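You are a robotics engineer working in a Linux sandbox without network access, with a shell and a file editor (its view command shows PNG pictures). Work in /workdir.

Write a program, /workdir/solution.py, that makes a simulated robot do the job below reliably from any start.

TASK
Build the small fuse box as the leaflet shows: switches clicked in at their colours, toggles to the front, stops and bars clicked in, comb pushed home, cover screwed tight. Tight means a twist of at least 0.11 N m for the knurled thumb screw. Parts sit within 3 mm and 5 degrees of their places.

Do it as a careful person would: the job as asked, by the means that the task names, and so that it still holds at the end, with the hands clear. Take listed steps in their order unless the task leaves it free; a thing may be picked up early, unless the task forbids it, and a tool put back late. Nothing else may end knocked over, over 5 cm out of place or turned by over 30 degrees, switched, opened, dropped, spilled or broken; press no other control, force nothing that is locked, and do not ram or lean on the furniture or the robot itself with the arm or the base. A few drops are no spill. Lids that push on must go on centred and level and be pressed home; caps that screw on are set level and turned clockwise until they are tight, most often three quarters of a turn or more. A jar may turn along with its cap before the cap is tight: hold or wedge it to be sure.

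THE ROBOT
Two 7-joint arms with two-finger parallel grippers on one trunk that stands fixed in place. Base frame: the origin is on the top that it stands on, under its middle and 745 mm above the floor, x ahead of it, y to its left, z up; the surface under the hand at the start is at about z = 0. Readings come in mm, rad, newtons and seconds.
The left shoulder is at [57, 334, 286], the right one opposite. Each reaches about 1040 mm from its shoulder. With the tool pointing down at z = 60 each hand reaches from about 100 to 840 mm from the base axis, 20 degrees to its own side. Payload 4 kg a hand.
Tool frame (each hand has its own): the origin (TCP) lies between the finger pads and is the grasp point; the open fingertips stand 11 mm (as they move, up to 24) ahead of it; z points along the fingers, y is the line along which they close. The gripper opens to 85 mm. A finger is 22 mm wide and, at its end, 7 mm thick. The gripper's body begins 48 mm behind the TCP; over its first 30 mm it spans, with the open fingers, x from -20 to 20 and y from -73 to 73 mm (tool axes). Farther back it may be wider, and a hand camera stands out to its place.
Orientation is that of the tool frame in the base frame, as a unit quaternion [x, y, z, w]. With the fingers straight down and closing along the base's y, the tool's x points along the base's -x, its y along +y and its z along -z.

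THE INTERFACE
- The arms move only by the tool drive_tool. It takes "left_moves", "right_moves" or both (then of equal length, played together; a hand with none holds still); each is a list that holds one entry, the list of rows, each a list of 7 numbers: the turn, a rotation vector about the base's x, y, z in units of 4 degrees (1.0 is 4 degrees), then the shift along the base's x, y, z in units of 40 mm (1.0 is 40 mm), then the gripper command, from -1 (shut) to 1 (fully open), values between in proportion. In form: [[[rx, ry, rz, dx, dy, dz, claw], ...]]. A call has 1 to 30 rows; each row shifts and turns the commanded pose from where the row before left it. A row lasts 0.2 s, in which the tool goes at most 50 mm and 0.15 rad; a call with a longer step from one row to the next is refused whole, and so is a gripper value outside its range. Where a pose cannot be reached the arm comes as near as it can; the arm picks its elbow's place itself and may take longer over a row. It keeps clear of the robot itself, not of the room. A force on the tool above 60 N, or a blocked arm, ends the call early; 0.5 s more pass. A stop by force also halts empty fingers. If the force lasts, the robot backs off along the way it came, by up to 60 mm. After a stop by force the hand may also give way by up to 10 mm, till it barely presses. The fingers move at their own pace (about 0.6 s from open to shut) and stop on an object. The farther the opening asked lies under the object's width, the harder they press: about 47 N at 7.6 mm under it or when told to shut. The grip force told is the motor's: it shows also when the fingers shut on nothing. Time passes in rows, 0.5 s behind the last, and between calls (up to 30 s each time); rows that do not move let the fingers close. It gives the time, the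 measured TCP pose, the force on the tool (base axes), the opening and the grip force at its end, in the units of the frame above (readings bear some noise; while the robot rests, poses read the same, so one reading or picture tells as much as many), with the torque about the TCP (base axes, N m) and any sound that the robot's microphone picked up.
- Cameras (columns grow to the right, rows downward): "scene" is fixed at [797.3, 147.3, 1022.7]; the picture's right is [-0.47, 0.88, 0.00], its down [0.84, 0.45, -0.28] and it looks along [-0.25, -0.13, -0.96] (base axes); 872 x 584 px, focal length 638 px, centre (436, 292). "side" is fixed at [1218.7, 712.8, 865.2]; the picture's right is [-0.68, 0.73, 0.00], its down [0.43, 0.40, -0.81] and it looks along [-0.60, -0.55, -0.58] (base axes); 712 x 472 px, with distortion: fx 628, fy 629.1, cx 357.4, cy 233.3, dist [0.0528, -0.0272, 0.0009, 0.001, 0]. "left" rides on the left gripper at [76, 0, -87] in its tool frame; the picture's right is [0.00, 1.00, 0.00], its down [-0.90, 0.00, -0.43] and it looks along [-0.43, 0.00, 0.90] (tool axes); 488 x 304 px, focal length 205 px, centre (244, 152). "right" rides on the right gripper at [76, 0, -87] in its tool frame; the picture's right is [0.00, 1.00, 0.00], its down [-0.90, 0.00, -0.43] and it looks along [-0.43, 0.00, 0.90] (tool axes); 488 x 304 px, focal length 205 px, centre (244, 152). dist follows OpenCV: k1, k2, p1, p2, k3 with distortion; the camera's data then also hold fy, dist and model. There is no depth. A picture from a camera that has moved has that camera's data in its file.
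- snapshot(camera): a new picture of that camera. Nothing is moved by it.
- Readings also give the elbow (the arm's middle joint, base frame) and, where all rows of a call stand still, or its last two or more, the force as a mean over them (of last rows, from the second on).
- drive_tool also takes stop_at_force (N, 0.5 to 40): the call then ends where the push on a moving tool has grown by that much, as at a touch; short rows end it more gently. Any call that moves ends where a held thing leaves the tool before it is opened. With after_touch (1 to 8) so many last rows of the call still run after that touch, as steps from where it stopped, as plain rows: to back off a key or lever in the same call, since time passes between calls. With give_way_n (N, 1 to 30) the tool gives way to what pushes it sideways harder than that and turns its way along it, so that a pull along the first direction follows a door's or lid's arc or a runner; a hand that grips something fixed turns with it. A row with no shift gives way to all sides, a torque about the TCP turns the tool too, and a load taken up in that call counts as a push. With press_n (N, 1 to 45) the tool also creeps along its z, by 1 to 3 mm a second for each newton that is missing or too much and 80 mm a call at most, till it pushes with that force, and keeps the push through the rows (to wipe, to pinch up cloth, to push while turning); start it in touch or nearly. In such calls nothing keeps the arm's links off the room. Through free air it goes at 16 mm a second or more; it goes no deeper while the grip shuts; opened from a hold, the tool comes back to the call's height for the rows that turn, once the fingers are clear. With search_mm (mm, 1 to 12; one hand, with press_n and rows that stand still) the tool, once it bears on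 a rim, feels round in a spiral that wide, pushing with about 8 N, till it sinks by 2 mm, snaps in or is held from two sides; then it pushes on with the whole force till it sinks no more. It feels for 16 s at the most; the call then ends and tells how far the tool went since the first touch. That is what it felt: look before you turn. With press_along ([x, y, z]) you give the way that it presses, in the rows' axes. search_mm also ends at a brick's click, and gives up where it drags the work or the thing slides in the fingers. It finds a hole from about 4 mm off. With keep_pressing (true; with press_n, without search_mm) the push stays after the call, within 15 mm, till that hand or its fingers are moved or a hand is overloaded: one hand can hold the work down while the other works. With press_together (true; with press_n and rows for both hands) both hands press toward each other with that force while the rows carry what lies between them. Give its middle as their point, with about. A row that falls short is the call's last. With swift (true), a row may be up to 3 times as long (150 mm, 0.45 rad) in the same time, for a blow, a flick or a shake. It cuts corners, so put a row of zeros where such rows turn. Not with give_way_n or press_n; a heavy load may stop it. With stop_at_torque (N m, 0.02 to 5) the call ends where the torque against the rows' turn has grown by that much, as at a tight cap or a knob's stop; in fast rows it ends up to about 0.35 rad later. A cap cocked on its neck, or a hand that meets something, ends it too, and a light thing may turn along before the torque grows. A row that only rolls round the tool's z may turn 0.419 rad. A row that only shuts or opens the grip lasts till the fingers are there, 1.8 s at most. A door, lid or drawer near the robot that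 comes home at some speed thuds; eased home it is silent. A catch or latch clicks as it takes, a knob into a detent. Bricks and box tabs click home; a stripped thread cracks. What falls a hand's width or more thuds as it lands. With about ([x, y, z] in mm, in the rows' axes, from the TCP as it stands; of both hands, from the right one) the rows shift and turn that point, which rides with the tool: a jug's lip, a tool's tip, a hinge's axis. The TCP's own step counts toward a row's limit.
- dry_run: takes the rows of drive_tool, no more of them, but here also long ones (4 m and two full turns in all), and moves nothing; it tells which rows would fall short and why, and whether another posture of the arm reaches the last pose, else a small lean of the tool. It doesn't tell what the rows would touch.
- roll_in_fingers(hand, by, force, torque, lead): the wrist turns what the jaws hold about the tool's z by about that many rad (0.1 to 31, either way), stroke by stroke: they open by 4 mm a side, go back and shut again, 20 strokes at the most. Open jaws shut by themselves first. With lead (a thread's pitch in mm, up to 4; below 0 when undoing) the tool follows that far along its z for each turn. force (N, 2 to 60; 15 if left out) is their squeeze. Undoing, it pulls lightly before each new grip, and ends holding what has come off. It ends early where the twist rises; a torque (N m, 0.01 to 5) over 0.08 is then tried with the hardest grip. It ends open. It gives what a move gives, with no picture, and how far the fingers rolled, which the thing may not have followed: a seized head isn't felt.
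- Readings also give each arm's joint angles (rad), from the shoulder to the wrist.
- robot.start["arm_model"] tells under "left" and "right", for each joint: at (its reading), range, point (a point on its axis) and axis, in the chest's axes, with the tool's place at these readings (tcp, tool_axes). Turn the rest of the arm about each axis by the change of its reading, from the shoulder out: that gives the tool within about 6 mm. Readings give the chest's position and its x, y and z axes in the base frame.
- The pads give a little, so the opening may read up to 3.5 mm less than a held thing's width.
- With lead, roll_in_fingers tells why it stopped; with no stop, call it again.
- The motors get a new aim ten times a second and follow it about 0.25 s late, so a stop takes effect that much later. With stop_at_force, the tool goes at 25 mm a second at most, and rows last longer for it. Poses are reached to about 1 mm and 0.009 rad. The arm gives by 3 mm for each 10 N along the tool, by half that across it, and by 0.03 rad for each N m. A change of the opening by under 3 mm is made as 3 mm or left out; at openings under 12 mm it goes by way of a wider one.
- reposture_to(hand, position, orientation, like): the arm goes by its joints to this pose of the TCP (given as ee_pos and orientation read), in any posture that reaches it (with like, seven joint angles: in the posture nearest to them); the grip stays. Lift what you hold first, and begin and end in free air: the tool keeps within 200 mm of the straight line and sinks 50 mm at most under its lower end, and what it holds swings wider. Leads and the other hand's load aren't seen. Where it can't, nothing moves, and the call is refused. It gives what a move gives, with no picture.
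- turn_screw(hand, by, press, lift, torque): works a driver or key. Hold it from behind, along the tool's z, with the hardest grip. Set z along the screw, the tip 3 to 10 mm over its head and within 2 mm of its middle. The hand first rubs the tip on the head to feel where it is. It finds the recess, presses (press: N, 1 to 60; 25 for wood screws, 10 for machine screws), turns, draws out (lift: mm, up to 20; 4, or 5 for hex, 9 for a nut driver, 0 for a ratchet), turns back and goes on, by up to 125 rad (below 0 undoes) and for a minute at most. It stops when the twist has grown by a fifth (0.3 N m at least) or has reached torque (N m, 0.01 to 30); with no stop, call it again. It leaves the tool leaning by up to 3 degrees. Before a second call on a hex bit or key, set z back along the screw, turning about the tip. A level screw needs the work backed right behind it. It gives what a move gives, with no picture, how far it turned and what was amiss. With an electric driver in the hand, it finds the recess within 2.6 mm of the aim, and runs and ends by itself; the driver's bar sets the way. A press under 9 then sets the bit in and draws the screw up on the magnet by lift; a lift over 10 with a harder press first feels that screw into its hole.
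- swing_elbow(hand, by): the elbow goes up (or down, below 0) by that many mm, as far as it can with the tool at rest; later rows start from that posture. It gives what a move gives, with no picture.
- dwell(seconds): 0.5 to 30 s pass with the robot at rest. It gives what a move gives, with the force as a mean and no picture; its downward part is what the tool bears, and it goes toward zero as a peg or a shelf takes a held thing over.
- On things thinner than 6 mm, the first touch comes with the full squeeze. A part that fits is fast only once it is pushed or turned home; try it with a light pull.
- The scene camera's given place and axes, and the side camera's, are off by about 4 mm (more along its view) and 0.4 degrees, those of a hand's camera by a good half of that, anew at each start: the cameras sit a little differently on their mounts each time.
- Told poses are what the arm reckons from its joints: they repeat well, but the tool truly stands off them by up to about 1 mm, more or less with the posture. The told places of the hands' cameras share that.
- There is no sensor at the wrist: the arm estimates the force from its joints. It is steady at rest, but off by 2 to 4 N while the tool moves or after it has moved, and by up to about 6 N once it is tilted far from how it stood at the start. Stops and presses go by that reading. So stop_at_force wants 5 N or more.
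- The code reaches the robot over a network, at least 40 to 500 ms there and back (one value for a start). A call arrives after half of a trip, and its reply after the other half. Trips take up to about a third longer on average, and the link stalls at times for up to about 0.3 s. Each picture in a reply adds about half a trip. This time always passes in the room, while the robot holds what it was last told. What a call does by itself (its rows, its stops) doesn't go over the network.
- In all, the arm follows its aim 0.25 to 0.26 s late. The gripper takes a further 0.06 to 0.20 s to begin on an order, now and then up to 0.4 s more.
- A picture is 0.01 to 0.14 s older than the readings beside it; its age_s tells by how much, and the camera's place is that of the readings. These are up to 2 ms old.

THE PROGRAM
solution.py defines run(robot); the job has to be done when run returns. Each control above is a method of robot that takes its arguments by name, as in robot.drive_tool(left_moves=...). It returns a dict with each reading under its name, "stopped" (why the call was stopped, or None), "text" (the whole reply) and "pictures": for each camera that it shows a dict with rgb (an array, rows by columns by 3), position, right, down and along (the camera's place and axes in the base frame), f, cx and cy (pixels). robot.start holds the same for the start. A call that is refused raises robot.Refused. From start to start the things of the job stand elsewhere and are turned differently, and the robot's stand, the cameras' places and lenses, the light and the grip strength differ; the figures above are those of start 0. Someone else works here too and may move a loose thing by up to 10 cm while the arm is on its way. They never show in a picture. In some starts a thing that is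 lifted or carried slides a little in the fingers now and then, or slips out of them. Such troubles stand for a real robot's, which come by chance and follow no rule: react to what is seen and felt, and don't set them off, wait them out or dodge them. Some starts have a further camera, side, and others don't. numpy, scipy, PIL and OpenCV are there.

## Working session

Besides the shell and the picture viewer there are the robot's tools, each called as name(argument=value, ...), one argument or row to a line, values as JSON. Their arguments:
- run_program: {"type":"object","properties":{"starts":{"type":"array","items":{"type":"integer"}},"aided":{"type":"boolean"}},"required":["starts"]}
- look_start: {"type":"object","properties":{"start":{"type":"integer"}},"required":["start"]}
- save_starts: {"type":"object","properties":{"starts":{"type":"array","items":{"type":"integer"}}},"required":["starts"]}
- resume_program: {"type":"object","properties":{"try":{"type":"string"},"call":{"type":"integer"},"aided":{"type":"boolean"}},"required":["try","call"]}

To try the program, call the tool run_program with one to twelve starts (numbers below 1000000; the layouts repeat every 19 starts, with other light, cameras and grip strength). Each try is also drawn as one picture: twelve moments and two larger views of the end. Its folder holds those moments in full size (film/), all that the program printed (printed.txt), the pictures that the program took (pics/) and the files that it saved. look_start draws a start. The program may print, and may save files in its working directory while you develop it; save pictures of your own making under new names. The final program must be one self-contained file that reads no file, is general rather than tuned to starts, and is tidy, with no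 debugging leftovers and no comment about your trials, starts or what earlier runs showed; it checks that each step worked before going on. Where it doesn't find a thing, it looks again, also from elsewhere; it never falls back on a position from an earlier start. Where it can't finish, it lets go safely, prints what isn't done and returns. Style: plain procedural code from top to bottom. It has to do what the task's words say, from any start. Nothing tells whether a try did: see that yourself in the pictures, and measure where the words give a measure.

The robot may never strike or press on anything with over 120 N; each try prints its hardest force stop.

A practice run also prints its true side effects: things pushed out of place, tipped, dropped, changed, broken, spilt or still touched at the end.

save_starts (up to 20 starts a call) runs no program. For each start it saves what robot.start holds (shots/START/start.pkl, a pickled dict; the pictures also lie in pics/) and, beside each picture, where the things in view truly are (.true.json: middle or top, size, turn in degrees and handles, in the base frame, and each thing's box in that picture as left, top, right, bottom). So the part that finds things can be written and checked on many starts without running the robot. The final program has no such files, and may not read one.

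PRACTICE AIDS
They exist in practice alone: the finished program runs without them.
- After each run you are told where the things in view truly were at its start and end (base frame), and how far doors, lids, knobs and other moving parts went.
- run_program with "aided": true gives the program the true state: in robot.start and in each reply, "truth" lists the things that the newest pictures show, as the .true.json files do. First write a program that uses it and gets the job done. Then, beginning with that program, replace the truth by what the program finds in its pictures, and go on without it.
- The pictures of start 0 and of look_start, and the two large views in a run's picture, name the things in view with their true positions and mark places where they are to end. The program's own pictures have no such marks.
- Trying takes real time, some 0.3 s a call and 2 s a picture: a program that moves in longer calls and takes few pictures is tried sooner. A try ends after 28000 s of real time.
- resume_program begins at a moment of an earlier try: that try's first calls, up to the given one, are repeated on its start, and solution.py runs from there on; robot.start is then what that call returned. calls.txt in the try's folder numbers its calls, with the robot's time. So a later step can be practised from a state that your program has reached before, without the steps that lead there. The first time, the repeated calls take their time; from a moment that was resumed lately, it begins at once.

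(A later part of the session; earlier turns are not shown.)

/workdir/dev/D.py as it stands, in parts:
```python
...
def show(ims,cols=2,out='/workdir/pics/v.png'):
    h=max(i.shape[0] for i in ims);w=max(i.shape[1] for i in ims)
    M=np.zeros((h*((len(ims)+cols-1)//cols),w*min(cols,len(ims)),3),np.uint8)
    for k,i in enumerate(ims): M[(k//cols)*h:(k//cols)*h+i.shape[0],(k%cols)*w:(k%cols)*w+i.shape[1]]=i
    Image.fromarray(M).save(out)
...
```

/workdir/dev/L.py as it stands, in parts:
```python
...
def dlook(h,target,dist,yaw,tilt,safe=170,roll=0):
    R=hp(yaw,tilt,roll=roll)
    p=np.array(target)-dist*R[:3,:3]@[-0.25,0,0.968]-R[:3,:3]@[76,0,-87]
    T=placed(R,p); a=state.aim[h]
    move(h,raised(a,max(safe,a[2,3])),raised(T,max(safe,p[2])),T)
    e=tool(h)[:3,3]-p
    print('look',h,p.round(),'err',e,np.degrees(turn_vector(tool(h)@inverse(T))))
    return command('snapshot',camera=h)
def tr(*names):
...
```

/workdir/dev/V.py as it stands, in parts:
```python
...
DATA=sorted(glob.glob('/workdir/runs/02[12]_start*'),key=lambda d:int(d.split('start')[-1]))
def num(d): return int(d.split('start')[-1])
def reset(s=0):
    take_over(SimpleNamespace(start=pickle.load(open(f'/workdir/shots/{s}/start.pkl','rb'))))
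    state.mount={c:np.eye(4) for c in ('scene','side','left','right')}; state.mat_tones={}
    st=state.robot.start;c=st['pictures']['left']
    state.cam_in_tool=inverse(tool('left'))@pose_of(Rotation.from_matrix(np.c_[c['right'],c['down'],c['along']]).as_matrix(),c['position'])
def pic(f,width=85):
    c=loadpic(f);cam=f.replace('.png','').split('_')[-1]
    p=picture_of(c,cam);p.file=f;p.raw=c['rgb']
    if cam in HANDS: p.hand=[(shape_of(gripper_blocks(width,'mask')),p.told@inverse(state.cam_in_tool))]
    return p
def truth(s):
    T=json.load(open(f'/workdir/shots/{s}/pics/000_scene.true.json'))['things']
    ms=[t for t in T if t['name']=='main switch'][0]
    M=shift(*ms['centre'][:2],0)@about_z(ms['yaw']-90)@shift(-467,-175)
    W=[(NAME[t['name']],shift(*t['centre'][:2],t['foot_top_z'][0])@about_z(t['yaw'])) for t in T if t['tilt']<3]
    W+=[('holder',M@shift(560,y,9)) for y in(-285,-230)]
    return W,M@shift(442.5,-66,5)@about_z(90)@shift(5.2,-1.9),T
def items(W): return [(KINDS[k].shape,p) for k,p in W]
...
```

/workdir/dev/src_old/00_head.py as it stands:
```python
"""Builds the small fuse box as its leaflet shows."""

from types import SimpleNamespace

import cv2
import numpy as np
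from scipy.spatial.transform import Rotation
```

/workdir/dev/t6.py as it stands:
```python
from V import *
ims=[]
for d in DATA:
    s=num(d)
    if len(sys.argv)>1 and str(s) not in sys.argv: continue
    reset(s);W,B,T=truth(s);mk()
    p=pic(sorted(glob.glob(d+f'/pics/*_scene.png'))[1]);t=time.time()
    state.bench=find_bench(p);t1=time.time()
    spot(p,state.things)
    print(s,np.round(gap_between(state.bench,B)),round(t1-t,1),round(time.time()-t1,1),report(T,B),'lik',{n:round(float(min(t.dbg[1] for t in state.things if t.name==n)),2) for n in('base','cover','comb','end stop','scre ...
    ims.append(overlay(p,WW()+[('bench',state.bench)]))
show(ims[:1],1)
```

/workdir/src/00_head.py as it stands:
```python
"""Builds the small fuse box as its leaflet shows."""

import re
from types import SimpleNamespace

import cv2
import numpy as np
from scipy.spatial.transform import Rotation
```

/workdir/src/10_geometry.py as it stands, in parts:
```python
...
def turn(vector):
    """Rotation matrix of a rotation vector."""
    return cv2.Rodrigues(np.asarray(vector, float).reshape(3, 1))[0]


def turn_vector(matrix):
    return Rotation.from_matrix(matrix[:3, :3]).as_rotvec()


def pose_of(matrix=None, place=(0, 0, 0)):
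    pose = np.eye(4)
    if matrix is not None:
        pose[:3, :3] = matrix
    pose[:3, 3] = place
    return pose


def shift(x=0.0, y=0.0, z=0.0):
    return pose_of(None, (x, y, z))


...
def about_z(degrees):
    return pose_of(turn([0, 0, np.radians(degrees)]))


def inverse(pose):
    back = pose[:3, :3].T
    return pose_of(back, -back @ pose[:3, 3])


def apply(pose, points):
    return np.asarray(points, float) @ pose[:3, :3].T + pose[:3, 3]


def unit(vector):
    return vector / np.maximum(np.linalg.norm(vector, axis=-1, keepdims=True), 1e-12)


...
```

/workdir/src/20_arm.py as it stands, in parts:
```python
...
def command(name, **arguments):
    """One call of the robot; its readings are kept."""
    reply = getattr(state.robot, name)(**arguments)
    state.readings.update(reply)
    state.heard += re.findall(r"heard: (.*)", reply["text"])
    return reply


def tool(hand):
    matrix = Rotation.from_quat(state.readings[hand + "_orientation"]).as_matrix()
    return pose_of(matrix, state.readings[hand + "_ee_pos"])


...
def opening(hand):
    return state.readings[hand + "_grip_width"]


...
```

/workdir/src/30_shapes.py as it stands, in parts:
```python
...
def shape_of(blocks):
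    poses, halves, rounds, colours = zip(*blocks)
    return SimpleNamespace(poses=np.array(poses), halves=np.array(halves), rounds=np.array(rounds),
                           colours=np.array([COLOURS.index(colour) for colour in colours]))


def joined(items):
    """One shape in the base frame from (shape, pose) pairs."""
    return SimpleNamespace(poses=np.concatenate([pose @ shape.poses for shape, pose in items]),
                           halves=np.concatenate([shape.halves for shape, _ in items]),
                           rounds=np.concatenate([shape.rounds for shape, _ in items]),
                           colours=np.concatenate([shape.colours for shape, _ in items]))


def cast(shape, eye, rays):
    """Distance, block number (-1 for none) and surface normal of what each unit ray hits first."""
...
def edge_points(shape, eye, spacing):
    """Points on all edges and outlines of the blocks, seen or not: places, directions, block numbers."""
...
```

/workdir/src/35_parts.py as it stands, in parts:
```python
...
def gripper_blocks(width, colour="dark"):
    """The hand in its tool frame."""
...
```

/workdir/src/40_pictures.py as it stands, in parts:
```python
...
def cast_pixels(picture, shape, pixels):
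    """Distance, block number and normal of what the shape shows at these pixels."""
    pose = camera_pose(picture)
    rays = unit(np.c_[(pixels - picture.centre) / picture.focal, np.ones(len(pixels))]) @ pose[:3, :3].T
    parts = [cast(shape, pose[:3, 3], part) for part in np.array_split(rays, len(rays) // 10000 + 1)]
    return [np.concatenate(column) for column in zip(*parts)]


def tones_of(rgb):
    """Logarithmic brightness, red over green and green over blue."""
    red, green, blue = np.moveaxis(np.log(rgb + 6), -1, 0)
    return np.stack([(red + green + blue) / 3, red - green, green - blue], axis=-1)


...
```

View /workdir/pics/v.png

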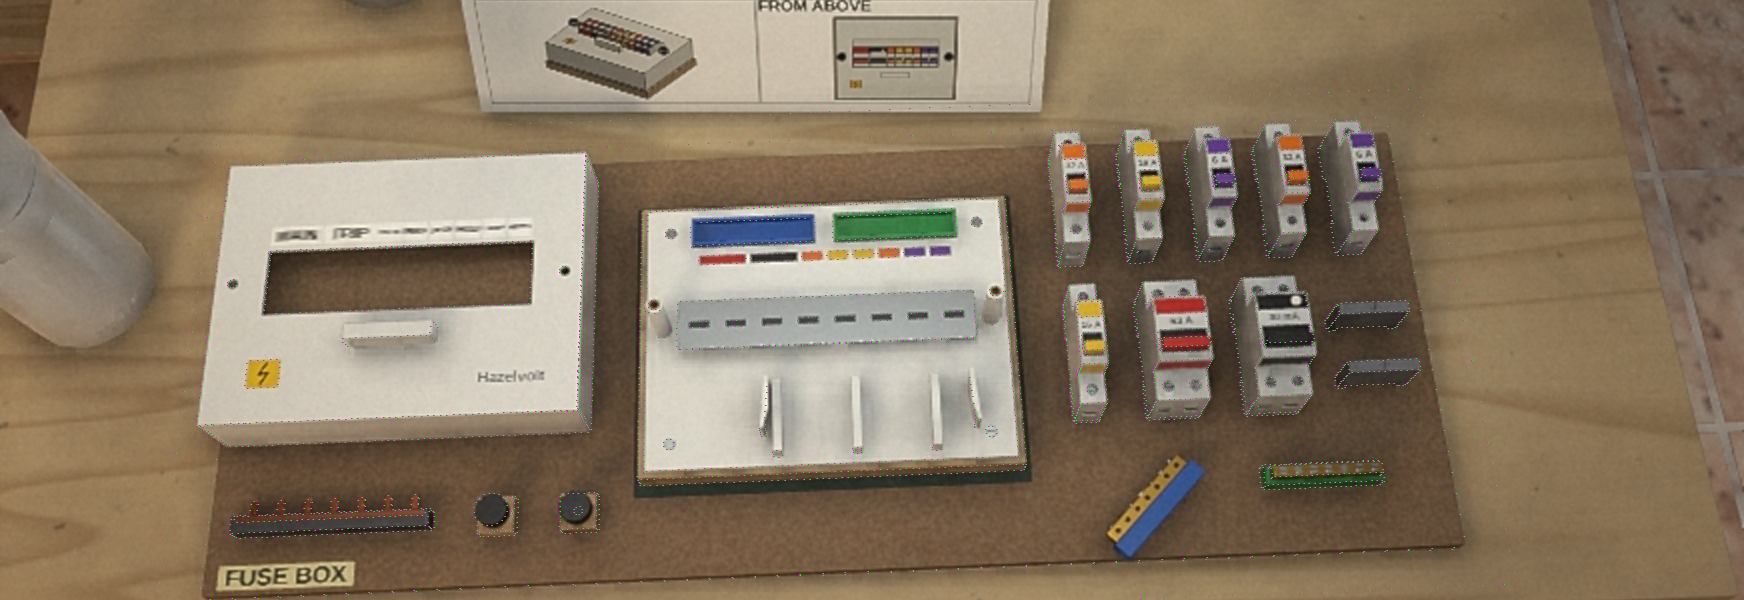

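```bash
cd /workdir/dev; cat > t4.py <<'E'
from V import *
out=[];mounts=pickle.load(open('mounts.pkl','rb'))
for d in DATA:
    s=num(d);reset(s);W,B,T=truth(s)
    for cam in HANDS+('scene',):
        fs=sorted(glob.glob(d+f'/pics/*_{cam}.png'))[1:]
        state.mount[cam]=mounts[s,cam]
        for f in fs:
            p=pic(f);sh=joined(items(W+[('bench',B)])+p.hand)
            r,c=np.mgrid[1:p.size[1]:2,1:p.size[0]:2];_,b,n=cast_pixels(p,sh,np.c_[c.ravel(),r.ravel()]+.5)
            col=np.where(b<0,MASK,sh.colours[b]).reshape(r.shape);up=(n[:,2]>.5).reshape(r.shape)
            t=tones_of(p.rgb[1::2,1::2]);ref=np.median(t[col==MAT],0)
            for c in range(len(COLOURS)):
                for u in (0,1):
                    q=t[(col==c)&(up==u)]-ref
                    if len(q)>5: out.append((s,cam,c,u,q[np.random.permutation(len(q))[:200]],ref))
for c,n in enumerate(COLOURS):
  for u in (1,0):
    L=[]
    for cams in(HANDS,('scene',)):
        q=[o[4] for o in out if o[2]==c and o[1] in cams and o[3]==u]
        if not q: continue
        q=np.concatenate(q);P=np.percentile(q,[10,50,90],0);L+=[P[:,0],P[1,1:],(P[2,1:]-P[0,1:])/2.6,'|']
    if L: print(f'{n:7}{"top " if u else "side"}',*L)
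E
python t4.py
```

```text
mat    top  [-0.39 -0.    0.26] [ 0. -0.] [0.11 0.06] | [-0.28  0.    0.24] [-0. -0.] [0.06 0.04] |
mat    side [-0.65 -0.06  0.37] [-0.06 -0.01] [0.1  0.13] | [-0.14  0.02  0.18] [-0.02  0.03] [0.02 0.03] |
table  top  [0.22 0.47 0.68] [-0.06  0.02] [0.02 0.03] | [0.25 0.42 0.56] [-0.06  0.02] [0.02 0.02] |
table  side [-0.28  0.32  0.41] [-0.05  0.02] [0.01 0.01] | [0.41 0.49 0.57] [-0.06  0.02] [0.02 0.02] |
white  top  [0.6  0.91 1.12] [-0.2  -0.21] [0.02 0.02] | [0.8  0.94 1.01] [-0.2  -0.21] [0.01 0.01] |
white  side [0.07 0.43 0.71] [-0.17 -0.18] [0.04 0.05] | [0.05 0.42 0.64] [-0.13 -0.15] [0.05 0.05] |
grey   top  [0.37 0.72 0.93] [-0.2  -0.21] [0.03 0.02] | [0.54 0.72 0.88] [-0.2  -0.22] [0.03 0.02] |
grey   side [-0.25  0.15  0.46] [-0.14 -0.15] [0.04 0.04] | [-0.13  0.14  0.42] [-0.13 -0.15] [0.03 0.03] |
steel  top  [0.23 0.61 1.02] [-0.22 -0.24] [0.02 0.02] | [0.71 0.89 1.07] [-0.23 -0.25] [0.01 0.02] |
steel  side [0.13 0.41 0.72] [-0.21 -0.22] [0.01 0.02] | [0.64 0.78 0.86] [-0.22 -0.24] [0.01 0.01] |
slate  top  [-0.27  0.09  0.57] [-0.2  -0.22] [0.05 0.04] | [-0.22  0.13  0.42] [-0.19 -0.22] [0.1  0.05] |
slate  side [-0.86 -0.48 -0.15] [-0.12 -0.17] [0.07 0.07] | [-0.68 -0.45 -0.25] [-0.09 -0.14] [0.06 0.07] |
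dark   top  [-0.79 -0.24  0.45] [-0.18 -0.22] [0.08 0.05] | [-0.5  -0.06  0.45] [-0.19 -0.22] [0.09 0.07] |
dark   side [-1.06 -0.31  0.31] [-0.16 -0.18] [0.08 0.1 ] | [-0.65 -0.12  0.3 ] [-0.16 -0.18] [0.07 0.09] |
red    top  [-0.25  0.08  0.51] [ 0.78 -0.16] [0.33 0.04] | [-0.02  0.15  0.46] [ 0.62 -0.18] [0.26 0.02] |
red    side [-0.76 -0.11  0.4 ] [ 0.52 -0.18] [0.41 0.04] | [-0.29 -0.03  0.27] [ 0.22 -0.18] [0.27 0.03] |
orange top  [-0.01  0.3   0.69] [0.32 0.28] [0.15 0.33] | [0.19 0.39 0.61] [0.27 0.23] [0.13 0.25] |
orange side [-0.23 -0.02  0.39] [0.34 0.22] [0.19 0.26] | [-0.07  0.13  0.41] [0.17 0.01] [0.14 0.14] |
yellow top  [0.17 0.45 0.68] [-0.02  0.81] [0.04 0.46] | [0.36 0.54 0.7 ] [-0.05  0.57] [0.04 0.33] |
yellow side [-0.26  0.14  0.46] [0.   0.56] [0.07 0.45] | [0.06 0.27 0.46] [-0.05  0.19] [0.05 0.23] |
purple top  [0.02 0.25 0.54] [ 0.09 -0.76] [0.13 0.23] | [0.12 0.26 0.5 ] [ 0.07 -0.74] [0.11 0.2 ] |
purple side [-0.33 -0.11  0.31] [ 0.08 -0.71] [0.12 0.23] | [-0.19 -0.02  0.3 ] [-0.05 -0.49] [0.09 0.17] |
blue   top  [-0.38 -0.01  0.3 ] [-0.5  -0.71] [0.17 0.14] | [-0.04  0.21  0.37] [-0.47 -0.67] [0.12 0.11] |
blue   side [-0.91 -0.45  0.19] [-0.37 -0.64] [0.23 0.23] | [-0.44 -0.2   0.56] [-0.32 -0.54] [0.2  0.21] |
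green  top  [-0.52 -0.11  0.27] [-0.8   0.26] [0.24 0.12] | [-0.26  0.11  0.3 ] [-0.75  0.21] [0.17 0.09] |
green  side [-1.01 -0.48  0.21] [-0.61  0.28] [0.35 0.21] | [-0.61 -0.36  0.4 ] [-0.53  0.26] [0.3  0.19] |
brass  top  [-0.25  0.11  0.87] [-0.06  0.09] [0.09 0.23] | [-0.05  0.37  0.78] [-0.09  0.06] [0.05 0.15] |
brass  side [-0.92 -0.54 -0.1 ] [-0.14  0.27] [0.28 0.56] | [-0.62 -0.33  0.07] [-0.2   0.29] [0.17 0.36] |
copper top  [-0.68 -0.17  0.5 ] [0.25 0.13] [0.11 0.16] | [-0.31 -0.08  0.24] [0.22 0.07] [0.05 0.08] |
copper side [-0.93 -0.52  0.05] [0.24 0.16] [0.12 0.15] | [-0.42 -0.19  0.08] [0.19 0.11] [0.05 0.1 ] |
wood   top  [-0.24  0.36  0.64] [-0.08 -0.02] [0.06 0.08] | [0.03 0.41 0.62] [-0.1  -0.05] [0.05 0.06] |
wood   side [-0.65 -0.32  0.  ] [0.   0.08] [0.08 0.08] | [-0.44 -0.15  0.07] [0.01 0.08] [0.07 0.06] |
mask   top  [-1.7  -1.19 -0.74] [-0.13 -0.15] [0.05 0.06] |
mask   side [-1.03  0.25  0.7 ] [-0.07 -0.11] [0.08 0.09] | [-0.01  0.34  0.66] [-0.03 -0.05] [0.09 0.09] |
```

```bash
cd /workdir; cat > src/05_colours.py <<'E'
# Colours of top faces, as logarithms relative to the mat: brightness, red over green, green over blue;
# then how much each of the three varies. Side faces are darker and paler.
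PALETTE = {
    "mat": (0.0, 0.0, 0.0, 0.28, 0.04, 0.045),
    "pad": (-0.35, -0.43, -0.16, 0.28, 0.06, 0.04),
    "table": (0.45, -0.055, 0.02, 0.22, 0.04, 0.05),
    "white": (0.91, -0.2, -0.21, 0.25, 0.05, 0.05),
    "grey": (0.68, -0.19, -0.2, 0.27, 0.05, 0.05),
    "steel": (0.7, -0.22, -0.24, 0.35, 0.045, 0.045),
    "slate": (0.04, -0.19, -0.22, 0.27, 0.06, 0.06),
    "dark": (-0.3, -0.18, -0.22, 0.35, 0.06, 0.06),
    "red": (0.1, 0.75, -0.17, 0.3, 0.3, 0.07),
    "orange": (0.33, 0.33, 0.35, 0.3, 0.12, 0.28),
    "yellow": (0.48, -0.02, 0.8, 0.25, 0.06, 0.38),
    "purple": (0.25, 0.1, -0.78, 0.27, 0.11, 0.2),
    "blue": (0.05, -0.5, -0.72, 0.33, 0.15, 0.15),
    "green": (-0.02, -0.8, 0.25, 0.33, 0.22, 0.14),
    "brass": (0.3, -0.06, 0.2, 0.5, 0.1, 0.28),
    "copper": (-0.08, 0.26, 0.14, 0.42, 0.1, 0.15),
    "wood": (0.35, -0.04, 0.04, 0.33, 0.06, 0.08),
    "mask": (-0.8, -0.12, -0.15, 0.5, 0.08, 0.08),
}
COLOURS = list(PALETTE)
TONES = np.float32(list(PALETTE.values()))
TONES = np.float32([*TONES, *(TONES * [1, 0.8, 0.8, 1.1, 1, 1] - [0.48, 0, 0, 0, 0, 0])])
MAT, PAD, TABLE, MASK = map(COLOURS.index, ("mat", "pad", "table", "mask"))
E
cat > src/40_pictures.py <<'E'
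# ---------------------------------------------------------------- pictures

def picture_of(data, camera):
    """A picture with its camera's pose as told, and the hand that stands in its way."""
    axes = Rotation.from_matrix(np.c_[data["right"], data["down"], data["along"]]).as_matrix()
    rgb = np.asarray(data["rgb"], np.float32)
    picture = SimpleNamespace(camera=camera, told=pose_of(axes, data["position"]), focal=data["f"],
                              centre=np.array([data["cx"], data["cy"]]), size=np.array(rgb.shape[1::-1]),
                              rgb=cv2.GaussianBlur(rgb, (0, 0), 0.6), hand=[], misfit=None)
    if camera in HANDS:
        picture.hand = [(shape_of(gripper_blocks(opening(camera), "mask")), tool(camera))]
    return picture


def look(camera):
    return picture_of(command("snapshot", camera=camera)["pictures"][camera], camera)


def camera_pose(picture):
    return picture.told @ state.mount[picture.camera]


def project(picture, points):
    local = apply(inverse(camera_pose(picture)), points)
    return picture.centre + picture.focal * local[:, :2] / np.maximum(local[:, 2:], 1)


def cast_pixels(picture, shape, pixels):
    """Distance, block number and tone number of what the shape shows at these pixels."""
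    pose = camera_pose(picture)
    rays = unit(np.c_[(pixels - picture.centre) / picture.focal, np.ones(len(pixels))]) @ pose[:3, :3].T
    parts = [cast(shape, pose[:3, 3], part) for part in np.array_split(rays, len(rays) // 5000 + 1)]
    distance, blocks, normals = [np.concatenate(column) for column in zip(*parts)]
    return distance, blocks, np.where(blocks < 0, TABLE, shape.colours[blocks] + len(COLOURS) * (normals[:, 2] < 0.5))


def tones_of(rgb):
    """Logarithmic brightness, red over green and green over blue."""
    red, green, blue = np.moveaxis(np.log(rgb + 6), -1, 0)
    return np.stack([(red + green + blue) / 3, red - green, green - blue], axis=-1)


def balance(picture, mat_tones):
    """Work out how badly each tone fits each pixel (0 to 100), given how the mat looks in this picture."""
    tones = (tones_of(picture.rgb) - np.float32(mat_tones)).reshape(-1, 3).T.copy()
    misses = ((((tones - row[:3, None]) / row[3:, None]) ** 2).sum(axis=0) for row in TONES)
    picture.misfit = np.array([np.int8(100 * miss / (miss + 7)) for miss in misses])
    state.mat_tones[picture.camera] = mat_tones


def expect(picture, items, afresh=True):
    """Take the items as known: note how far away they are at each pixel, and how badly they fit it."""
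    rows, columns = np.mgrid[1:picture.size[1]:2, 1:picture.size[0]:2]
    distance, _, tones = [image.reshape(rows.shape).repeat(2, axis=0).repeat(2, axis=1).ravel() for image in
                          cast_pixels(picture, joined(items + picture.hand), np.c_[columns.ravel(), rows.ravel()])]
    if picture.misfit is None:
        bare = picture.rgb.reshape(-1, 3)[tones == MAT]
        balance(picture, np.median(tones_of(bare[::7]), axis=0) if len(bare) > 1500 else
                state.mat_tones.get(picture.camera, state.mat_tones["scene"]))
    known = np.where(tones % len(COLOURS) <= TABLE, picture.misfit[:TABLE + 1].min(axis=0),
                     picture.misfit[tones, np.arange(len(tones))]).clip(0, 70)
    if not afresh:
        known, distance = np.where(distance < picture.distance, known, picture.known), \
            np.minimum(distance, picture.distance)
    picture.known, picture.distance = known, np.float32(distance)


def support(picture, surface, poses, every=1):
    """For each pose: how many more pixels are explained with a thing there, and how many it fills."""
    places, normals, areas, colours = [column[::every] for column in vars(surface).values()]
    places, normals = np.float32(np.c_[places, np.ones(len(places))].T), np.float32(normals.T)
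    (width, height), (middle_x, middle_y) = picture.size.tolist(), picture.centre.tolist()
    explained, filled = [], []
    for part in np.array_split(poses, len(poses) * len(areas) // 50000 + 1):
        local = np.float32(inverse(camera_pose(picture))[:3] @ part)
        x, y, z = [np.ascontiguousarray(local[:, axis]) @ places for axis in range(3)]
        eyes = -np.einsum("nij,ni->nj", local[:, :, :3], local[:, :, 3])
        facing = np.maximum(eyes @ normals - (places[:3] * normals).sum(axis=0), 0)
        scale = np.float32(picture.focal) / np.maximum(z, 20)
        column, row = np.int32(x * scale + middle_x), np.int32(y * scale + middle_y)
        seen = (column > 0) & (column < width) & (row > 0) & (row < height)
        pixel = (row * width + column) * seen
        seen &= x * x + y * y + z * z < (picture.distance.take(pixel) + 1.5) ** 2
        tones = colours + len(COLOURS) * (np.float32(part[:, 2, :3]) @ normals < 0.5)
        gain = picture.known.take(pixel) - picture.misfit.take(tones * (width * height) + pixel)
        weight = facing * seen * (scale * scale * scale) * np.float32(areas * every / picture.focal)
        explained.append((weight * gain).sum(axis=1) / 100)
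        filled.append(weight.sum(axis=1))
    return np.concatenate(explained), np.concatenate(filled)


def merit(picture, kind, poses, every=1):
    """What a thing explains at each pose, counting more where it explains most of what it fills."""
    explained, filled = support(picture, kind.surface, poses, every)
    return explained * np.abs(explained) / (filled + 30)


def moved_about(poses, offsets, angles):
    """Every pose turned about its own upright by each angle and shifted by each offset."""
    turns = np.array([about_z(angle)[:3, :3] for angle in angles])
    result = np.tile(np.float32(poses)[:, None, None], (1, len(angles), len(offsets), 1, 1))
    result[..., :3, :3] = turns[None, :, None] @ result[..., :3, :3]
    result[..., :offsets.shape[1], 3] += offsets
    return result.reshape(-1, 4, 4)


def grid(half_x, half_y, step):
    axes = [np.arange(-int(half / step), int(half / step) + 1) * step for half in (half_x, half_y)]
    return np.stack(np.meshgrid(*axes), axis=-1).reshape(-1, 2)


def polish(picture, kind, pose):
    """The best pose near this one on the same ground, with its merit."""
    for part in (1, 0.5, 0.5, 0.5, 0.25, 0.25, 0.12):
        step = kind.step * part
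        poses = moved_about([pose @ shift(*kind.middle)], grid(step, step, step), np.array([0, -8, 8]) * part)
        poses = poses @ shift(*-kind.middle)
        merits = merit(picture, kind, poses)
        pose = poses[merits.argmax()]
    return merits.max(), pose_of(turn(turn_vector(pose)), pose[:3, 3])


def guesses(picture, kind, spots):
    """Poses worth a closer look for a kind of thing that rests with its middle over one of the spots."""
    kept = []
    for rest in kind.rests:
        for part in np.array_split(spots, len(spots) // 500 + 1):
            poses = moved_about([rest], part, np.arange(0, kind.period, 12)) @ np.float32(shift(*-kind.middle))
            explained, filled = support(picture, kind.surface, poses, len(kind.surface.areas) // 60)
            kept.append(poses[explained > -0.05 * filled])
    return np.concatenate(kept)


def best_guess(picture, kind, poses):
    """Polish the best few different poses; gives the merit and pose of the winner."""
    poses = poses[np.argsort(-merit(picture, kind, poses))]
    found = []
    while len(poses) and len(found) < 4:
        found.append(polish(picture, kind, poses[0]))
        apart = np.linalg.norm((poses - poses[0])[:, :3] @ np.r_[kind.middle, 1], axis=1) > 2.5 * kind.step
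        poses = poses[apart | (np.abs(poses - poses[0])[:, :3, :3].max(axis=(1, 2)) > 0.8)]
    return max(found, key=lambda pair: pair[0], default=(0.0, None))


def visible_edges(picture, shape, pose, others):
    """Edge points of a shape that the picture should show: places, pixels, directions across them, tone steps."""
    scene, eye = joined([(shape, pose)] + others + picture.hand), camera_pose(picture)[:3, 3]
    spacing = max(2.5 * np.linalg.norm(pose[:3, 3] - eye) / picture.focal, shape.halves.max() / 30)
    places, directions, blocks = edge_points(joined([(shape, pose)]), eye, spacing)
    pixels = project(picture, places)
    inside = ((pixels > 5) & (pixels < picture.size - 5)).all(axis=1)
    places, directions, blocks, pixels = places[inside], directions[inside], blocks[inside], pixels[inside]
    across = unit(project(picture, places + 0.1 * directions) - pixels) @ [[0, 1], [-1, 0]]
    near = [cast_pixels(picture, scene, pixels + side * across) for side in (-0.05, 0.05)]
    keep = np.abs(np.minimum(near[0][0], near[1][0]) - np.linalg.norm(places - eye, axis=1)) < 0.6
    keep &= (near[0][1] == blocks) | (near[1][1] == blocks)
    places, pixels, across = places[keep], pixels[keep], across[keep]
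    first, second = [cast_pixels(picture, scene, pixels + side * across)[2] for side in (-1.2, 1.2)]
    keep = (first != second) & (first % len(COLOURS) != MASK) & (second % len(COLOURS) != MASK)
    return places[keep], pixels[keep], across[keep], (TONES[second] - TONES[first])[keep, :3]


E
python - <<'E'
import re
old=open('/workdir/dev/src_old/00_head.py').read()
E
cat >> src/40_pictures.py <<'E'
def edge_offsets(picture, pixels, across, expected, reach):
    """How far across each expected edge the picture shows one, and how clearly (0 to 1)."""
    steps = np.arange(-reach - 1, reach + 1.01, 0.5)
    lines = pixels[:, None] + steps[:, None] * across[:, None] - 0.5
    along = (across @ [[0, 1], [-1, 0]])[:, None]
    profile = sum(cv2.remap(picture.rgb, np.float32(lines + aside * along), None, cv2.INTER_CUBIC,
                            borderMode=cv2.BORDER_REPLICATE) for aside in (-1, 0, 1)).clip(0) / 3
    slope = np.linalg.norm(profile[:, 2:] - profile[:, :-2], axis=2)
    tones = tones_of(profile)
    change = (tones[:, 2:] - tones[:, :-2]) * [1, 2, 2]
    agreement = (unit(change) * unit(expected * [1, 2, 2])[:, None]).sum(axis=2)
    clarity = np.clip(np.linalg.norm(change, axis=2) / 0.2 - 0.15, 0, 1) * np.clip(0.5 + 0.7 * agreement, 0, 1)
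    clarity = clarity[:, 1:-1] * (slope[:, 1:-1] >= slope[:, 2:]) * (slope[:, 1:-1] > slope[:, :-2])
    best = (clarity * np.exp(-(steps[2:-2] / reach) ** 2)).argmax(axis=1)
    rows = np.arange(len(best))
    before, peak, after = [slope[rows, best + k] for k in range(3)]
    between_steps = np.clip(0.25 * (before - after) / (before - 2 * peak + after - 1e-6), -0.25, 0.25)
    return steps[best + 2] + between_steps, clarity[rows, best]


def nudge(values):
    """A small shift (mm) and turn (degrees) as a pose."""
    return pose_of(turn(np.radians(values[3:])), values[:3])


def fit(pictures, shape, start, slack, others, mount_slack=None, reaches=(6, 4, 3, 2, 1.5, 1.5), pivot=np.eye(4)):
    """Fit a shape's edges to pictures of one camera; with mount_slack the camera's mount is fitted as well.

    The slack says how far the pose may shift and turn in the pivot's axes (given in the shape's frame).
    Gives the pose and the share of its edges that the pictures show.
    """
    camera, values = pictures[0].camera, np.zeros(12)
    mount, spreads = state.mount[camera], np.r_[slack, np.full(6, 1e-4) if mount_slack is None else mount_slack]
    pose, share = start, 0.0
    for reach in reaches:
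        columns = []
        for picture in pictures:
            places, pixels, across, expected = visible_edges(picture, shape, pose, others)
            if len(places) < 8:
                continue
            changes = [frame @ nudge(sign * 0.01 * small) @ inverse(frame)
                       for frame, sign in ((pose @ pivot, 1), (camera_pose(picture), -1)) for small in np.eye(6)]
            slopes = [((project(picture, apply(change, places)) - pixels) * across).sum(axis=1) / 0.01
                      for change in changes]
            columns.append((np.transpose(slopes), *edge_offsets(picture, pixels, across, expected, reach)))
        if not columns:
            return start, 0.0
        slopes, offsets, clarity = map(np.concatenate, zip(*columns))
        step = np.zeros(12)
        for _ in range(6):
            weights = clarity / (1 + ((offsets - slopes @ step) / (0.3 * reach)) ** 2) / reach ** 2
            step = np.linalg.solve(slopes.T @ (slopes * weights[:, None]) + np.diag(spreads ** -2.0),
                                   slopes.T @ (weights * offsets) - values / spreads ** 2)
        values += step
        pose, state.mount[camera] = start @ pivot @ nudge(values[:6]) @ inverse(pivot), mount @ nudge(values[6:])
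        share = np.mean((clarity > 0.15) & (np.abs(offsets - slopes @ step) < 0.9))
    return pose, share
E
cat > src/45_finding.py <<'E'
# ---------------------------------------------------------------- finding things

LEAST_LIKENESS = 0.05


def items_of(things):
    return [(thing.kind.shape, thing.pose) for thing in things if thing.pose is not None]


def surroundings(*left_out):
    """All that is known to stand on the table, as (shape, pose) pairs."""
    things = [thing for thing in state.things if not any(thing is one for one in left_out)]
    return items_of(things) + [(KINDS["bench"].shape, state.bench)]


def middle_of(thing):
    return apply(thing.pose, thing.kind.middle)


def likeness(picture, kind, pose):
    explained, filled = support(picture, kind.surface, pose[None])
    return explained[0] / (filled[0] + 30)


def find_bench(picture):
    """The mat's pose, with y towards the leaflet behind it; None where the picture shows no mat."""
    tones = tones_of(picture.rgb[::3, ::3]).reshape(-1, 3)
    low, high = np.percentile(tones[:, 0], [90, 97])
    balance(picture, np.median(tones[(tones[:, 0] >= low) & (tones[:, 0] <= high)], axis=0) - [0.86, -0.18, -0.18])
    contrast = (picture.misfit[TABLE] - picture.misfit[MAT]) // 4
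    picture.misfit[:] = picture.known = 0 * contrast
    picture.misfit[MAT], picture.misfit[TABLE] = -contrast, 4 * contrast
    picture.distance = np.full(len(contrast), 1e4, np.float32)
    kind = KINDS["bench"]
    spots = np.c_[grid(250, 300, 12) + [450, 0]] @ np.eye(2, 3) + [0, 0, MAT_TOP - 4]
    poses = moved_about([np.eye(4)], spots, np.arange(0, 180, 5))
    pose = best_guess(picture, kind, poses[np.argsort(-merit(picture, kind, poses, 16))[:1000]])[1]
    found, picture.misfit = likeness(picture, kind, pose), None
    state.dbg = found
    return pose if pose[:3, 1] @ pose[:3, 3] < 0 else pose @ about_z(180)


def promising(picture, kind, places):
    """Spots for a kind of thing to rest on, among these places, where the picture shows its colours."""
    spots = np.c_[places, np.full(len(places), PAD_TOP if kind is KINDS["base"] else MAT_TOP)]
    middles = spots + [0, 0, kind.size.min() / 2]
    pixels = project(picture, middles).astype(int)
    inside = ((pixels >= 0) & (pixels < picture.size)).all(axis=1)
    blur = int(kind.size.min() * picture.focal / np.linalg.norm(middles.mean(axis=0) - picture.told[:3, 3])) + 3
    tones = np.unique(kind.shape.colours)
    shown = picture.known - picture.misfit[np.r_[tones, tones + len(COLOURS)]].min(axis=0) > 10
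    shown = cv2.blur(np.float32(shown).reshape(picture.size[::-1]), (blur, blur))
    return spots[inside][shown[pixels[inside, 1], pixels[inside, 0]] > 0.3]


def spot(picture, things, reach=40.0):
    """Find these things anywhere on or by the mat, the clearest first. Those not found get no pose."""
    for thing in things:
        thing.pose = None
    expect(picture, surroundings())
    for group in ([thing for thing in things if thing.kind.size.max() > 200],
                  [thing for thing in things if thing.kind.size.max() <= 200]):
        poses, merits, best = {}, {}, {}
        for name in sorted({thing.name for thing in group}):
            kind = KINDS[name]
            places = grid(MAT_X + reach, MAT_Y + reach / 2, kind.step) - [0, reach / 2]
            spots = promising(picture, kind, places @ state.bench[:2, :2].T + state.bench[:2, 3])
            poses[name] = guesses(picture, kind, spots)
            merits[name], best[name] = merit(picture, kind, poses[name], 3), (np.inf, None, False)
        while best:
            name = max(best, key=lambda key: best[key][0])
            kind, (_, pose, fresh) = KINDS[name], best[name]
            if not fresh:
                checked = np.zeros(len(poses[name]), bool)
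                while not checked[top := np.argsort(-merits[name])[:300]].all():
                    merits[name][top], checked[top] = merit(picture, kind, poses[name][top], 3), True
                best[name] = (*best_guess(picture, kind, poses[name][top]), True)
                continue
            waiting = [thing for thing in group if thing.name == name and thing.pose is None]
            if pose is None or not waiting or likeness(picture, kind, pose) < LEAST_LIKENESS:
                del best[name]
                continue
            waiting[0].pose, waiting[0].dbg = pose, (best[name][0], likeness(picture, kind, pose))
            expect(picture, items_of(waiting[:1]), afresh=False)
            best = {key: (*value[:2], False) for key, value in best.items() if key != name or len(waiting) > 1}
E
cd dev; sed -i 's/print(s,np.round(gap_between(state.bench,B)),/print(s,np.round(gap_between(state.bench,B)),round(float(state.dbg),3),/' t6.py; python t6.py
```

```text
0 [11.  0.] 0.093 0.3 9.9 ['yellow switch e=226 dy=174 tilt=90/0 [21.17  0.15]', 'blue bar e=547 dy=-5 tilt=90/0 [34.22  0.38]', 'screw e=16 dy=0 tilt=90/0 [3.57 0.14]', 'screw e=482 dy=0 tilt=180/0 [3.54 0.13]'] lik {'base': 0.43, 'cover': 0.34, 'comb': 0.26, 'end stop': 0.32, 'screw': 0.13, 'holder': 0.2, 'blue bar': 0.38, 'dark switch': 0.41}
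1 [12.  0.] 0.091 0.3 19.7 ['base MISSING', 'cover MISSING', 'comb e=145 dy=-52 tilt=0/0 [28.76  0.22]', 'red switch e=253 dy=-175 tilt=90/0 [19.11  0.13]'] lik {'base': 0.0, 'cover': 0.0, 'comb': 0.22, 'end stop': 0.07, 'screw': 0.06, 'holder': 0.2, 'blue bar': 0.3, 'dark switch': 0.16}
2 [12.  1.] 0.087 0.4 21.8 ['dark switch e=206 dy=0 tilt=90/90 [41.2   0.13]', 'orange switch e=50 dy=-1 tilt=0/0 [106.74   0.26]', 'purple switch e=133 dy=-145 tilt=90/0 [934.57   0.57]', 'blue bar e=598 dy=3 tilt=90/0 [22.35  0.28]'] lik {'base': 0.46, 'cover': 0.39, 'comb': 0.32, 'end stop': 0.39, 'screw': 0.26, 'holder': 0.21, 'blue bar': 0.28, 'dark switch': 0.13}
3 [19.  1.] 0.08 0.4 13.6 ['dark switch e=287 dy=-153 tilt=90/0 [36.98  0.16]', 'yellow switch e=140 dy=-173 tilt=90/0 [106.71   0.33]', 'yellow switch e=452 dy=117 tilt=90/0 [10.67  0.14]', 'orange switch e=569 dy=-172 tilt=90/0 [4.26 0.08]'] lik {'base': 0.38, 'cover': 0.16, 'comb': 0.24, 'end stop': 0.18, 'screw': 0.15, 'holder': 0.21, 'blue bar': 0.32, 'dark switch': 0.16}
4 [10.  0.] 0.074 0.3 23.1 ['base MISSING', 'cover MISSING', 'comb e=165 dy=-44 tilt=0/0 [69.81  0.39]', 'red switch MISSING'] lik {'base': 0.0, 'cover': 0.0, 'comb': 0.39, 'end stop': 0.07, 'screw': 0.0, 'holder': 0.2, 'blue bar': 0.38, 'dark switch': 0.0}
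5 [10.  0.] 0.086 0.3 14.9 ['screw e=4 dy=0 tilt=90/0 [16.18  0.25]'] lik {'base': 0.45, 'cover': 0.36, 'comb': 0.3, 'end stop': 0.43, 'screw': 0.25, 'holder': 0.22, 'blue bar': 0.53, 'dark switch': 0.38}
6 [2. 0.] 0.094 0.3 12.7 ['screw e=11 dy=0 tilt=90/0 [3.66 0.16]'] lik {'base': 0.41, 'cover': 0.36, 'comb': 0.27, 'end stop': 0.33, 'screw': 0.14, 'holder': 0.18, 'blue bar': 0.39, 'dark switch': 0.43}
7 [5. 0.] 0.061 0.3 25.9 ['base e=17 dy=-0 tilt=0/0 [709.74   0.2 ]', 'cover e=20 dy=-0 tilt=0/0 [439.04   0.15]', 'comb e=21 dy=-1 tilt=0/0 [35.45  0.22]', 'red switch e=268 dy=135 tilt=90/0 [59.91  0.2 ]'] lik {'base': 0.2, 'cover': 0.15, 'comb': 0.22, 'end stop': 0.18, 'screw': 0.14, 'holder': 0.19, 'blue bar': 0.32, 'dark switch': 0.18}
9 [11.  0.] 0.081 0.5 11.5 ['dark switch e=225 dy=-180 tilt=90/0 [38.38  0.12]', 'yellow switch e=132 dy=-178 tilt=90/0 [205.65   0.34]', 'blue bar e=591 dy=5 tilt=90/0 [60.77  0.39]', 'screw e=4 dy=0 tilt=90/0 [16.69  0.25]'] lik {'base': 0.45, 'cover': 0.23, 'comb': 0.26, 'end stop': 0.23, 'screw': 0.25, 'holder': 0.23, 'blue bar': 0.39, 'dark switch': 0.12}
13 [1. 0.] 0.089 0.3 23.8 ['cover MISSING', 'comb e=21 dy=-2 tilt=0/0 [23.31  0.16]', 'red switch e=281 dy=146 tilt=90/0 [50.36  0.18]', 'dark switch e=347 dy=-178 tilt=90/0 [48.4   0.21]'] lik {'base': 0.07, 'cover': 0.0, 'comb': 0.16, 'end stop': 0.11, 'screw': 0.08, 'holder': 0.23, 'blue bar': 0.24, 'dark switch': 0.21}
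14 [12.  0.] 0.095 0.3 24.7 ['red switch e=188 dy=53 tilt=90/0 [67.24  0.2 ]', 'dark switch e=345 dy=57 tilt=90/0 [76.52  0.21]', 'orange switch e=132 dy=7 tilt=0/0 [31.71  0.17]', 'yellow switch e=132 dy=4 tilt=0/0 [105.6   0.3]'] lik {'base': 0.25, 'cover': 0.25, 'comb': 0.27, 'end stop': 0.26, 'screw': 0.09, 'holder': 0.17, 'blue bar': 0.42, 'dark switch': 0.21}
16 [12.  0.] 0.087 0.3 20.6 ['base MISSING', 'cover MISSING', 'comb e=155 dy=-1 tilt=0/0 [60.22  0.32]', 'red switch MISSING'] lik {'base': 0.0, 'cover': 0.0, 'comb': 0.32, 'end stop': 0.07, 'screw': 0.08, 'holder': 0.21, 'blue bar': 0.45, 'dark switch': 0.0}
18 [7. 0.] 0.098 0.3 13.4 ['blue bar e=439 dy=1 tilt=90/0 [11.33  0.29]', 'screw e=11 dy=0 tilt=90/0 [6.16 0.2 ]'] lik {'base': 0.52, 'cover': 0.5, 'comb': 0.29, 'end stop': 0.42, 'screw': 0.2, 'holder': 0.13, 'blue bar': 0.29, 'dark switch': 0.54}
27 [8. 0.] 0.093 0.3 12.6 ['yellow switch e=7 dy=1 tilt=90/0 [15.41  0.13]', 'blue bar e=589 dy=1 tilt=90/0 [16.9   0.26]', 'screw e=8 dy=0 tilt=90/0 [2.17 0.11]'] lik {'base': 0.45, 'cover': 0.33, 'comb': 0.26, 'end stop': 0.27, 'screw': 0.11, 'holder': 0.21, 'blue bar': 0.26, 'dark switch': 0.32}
```

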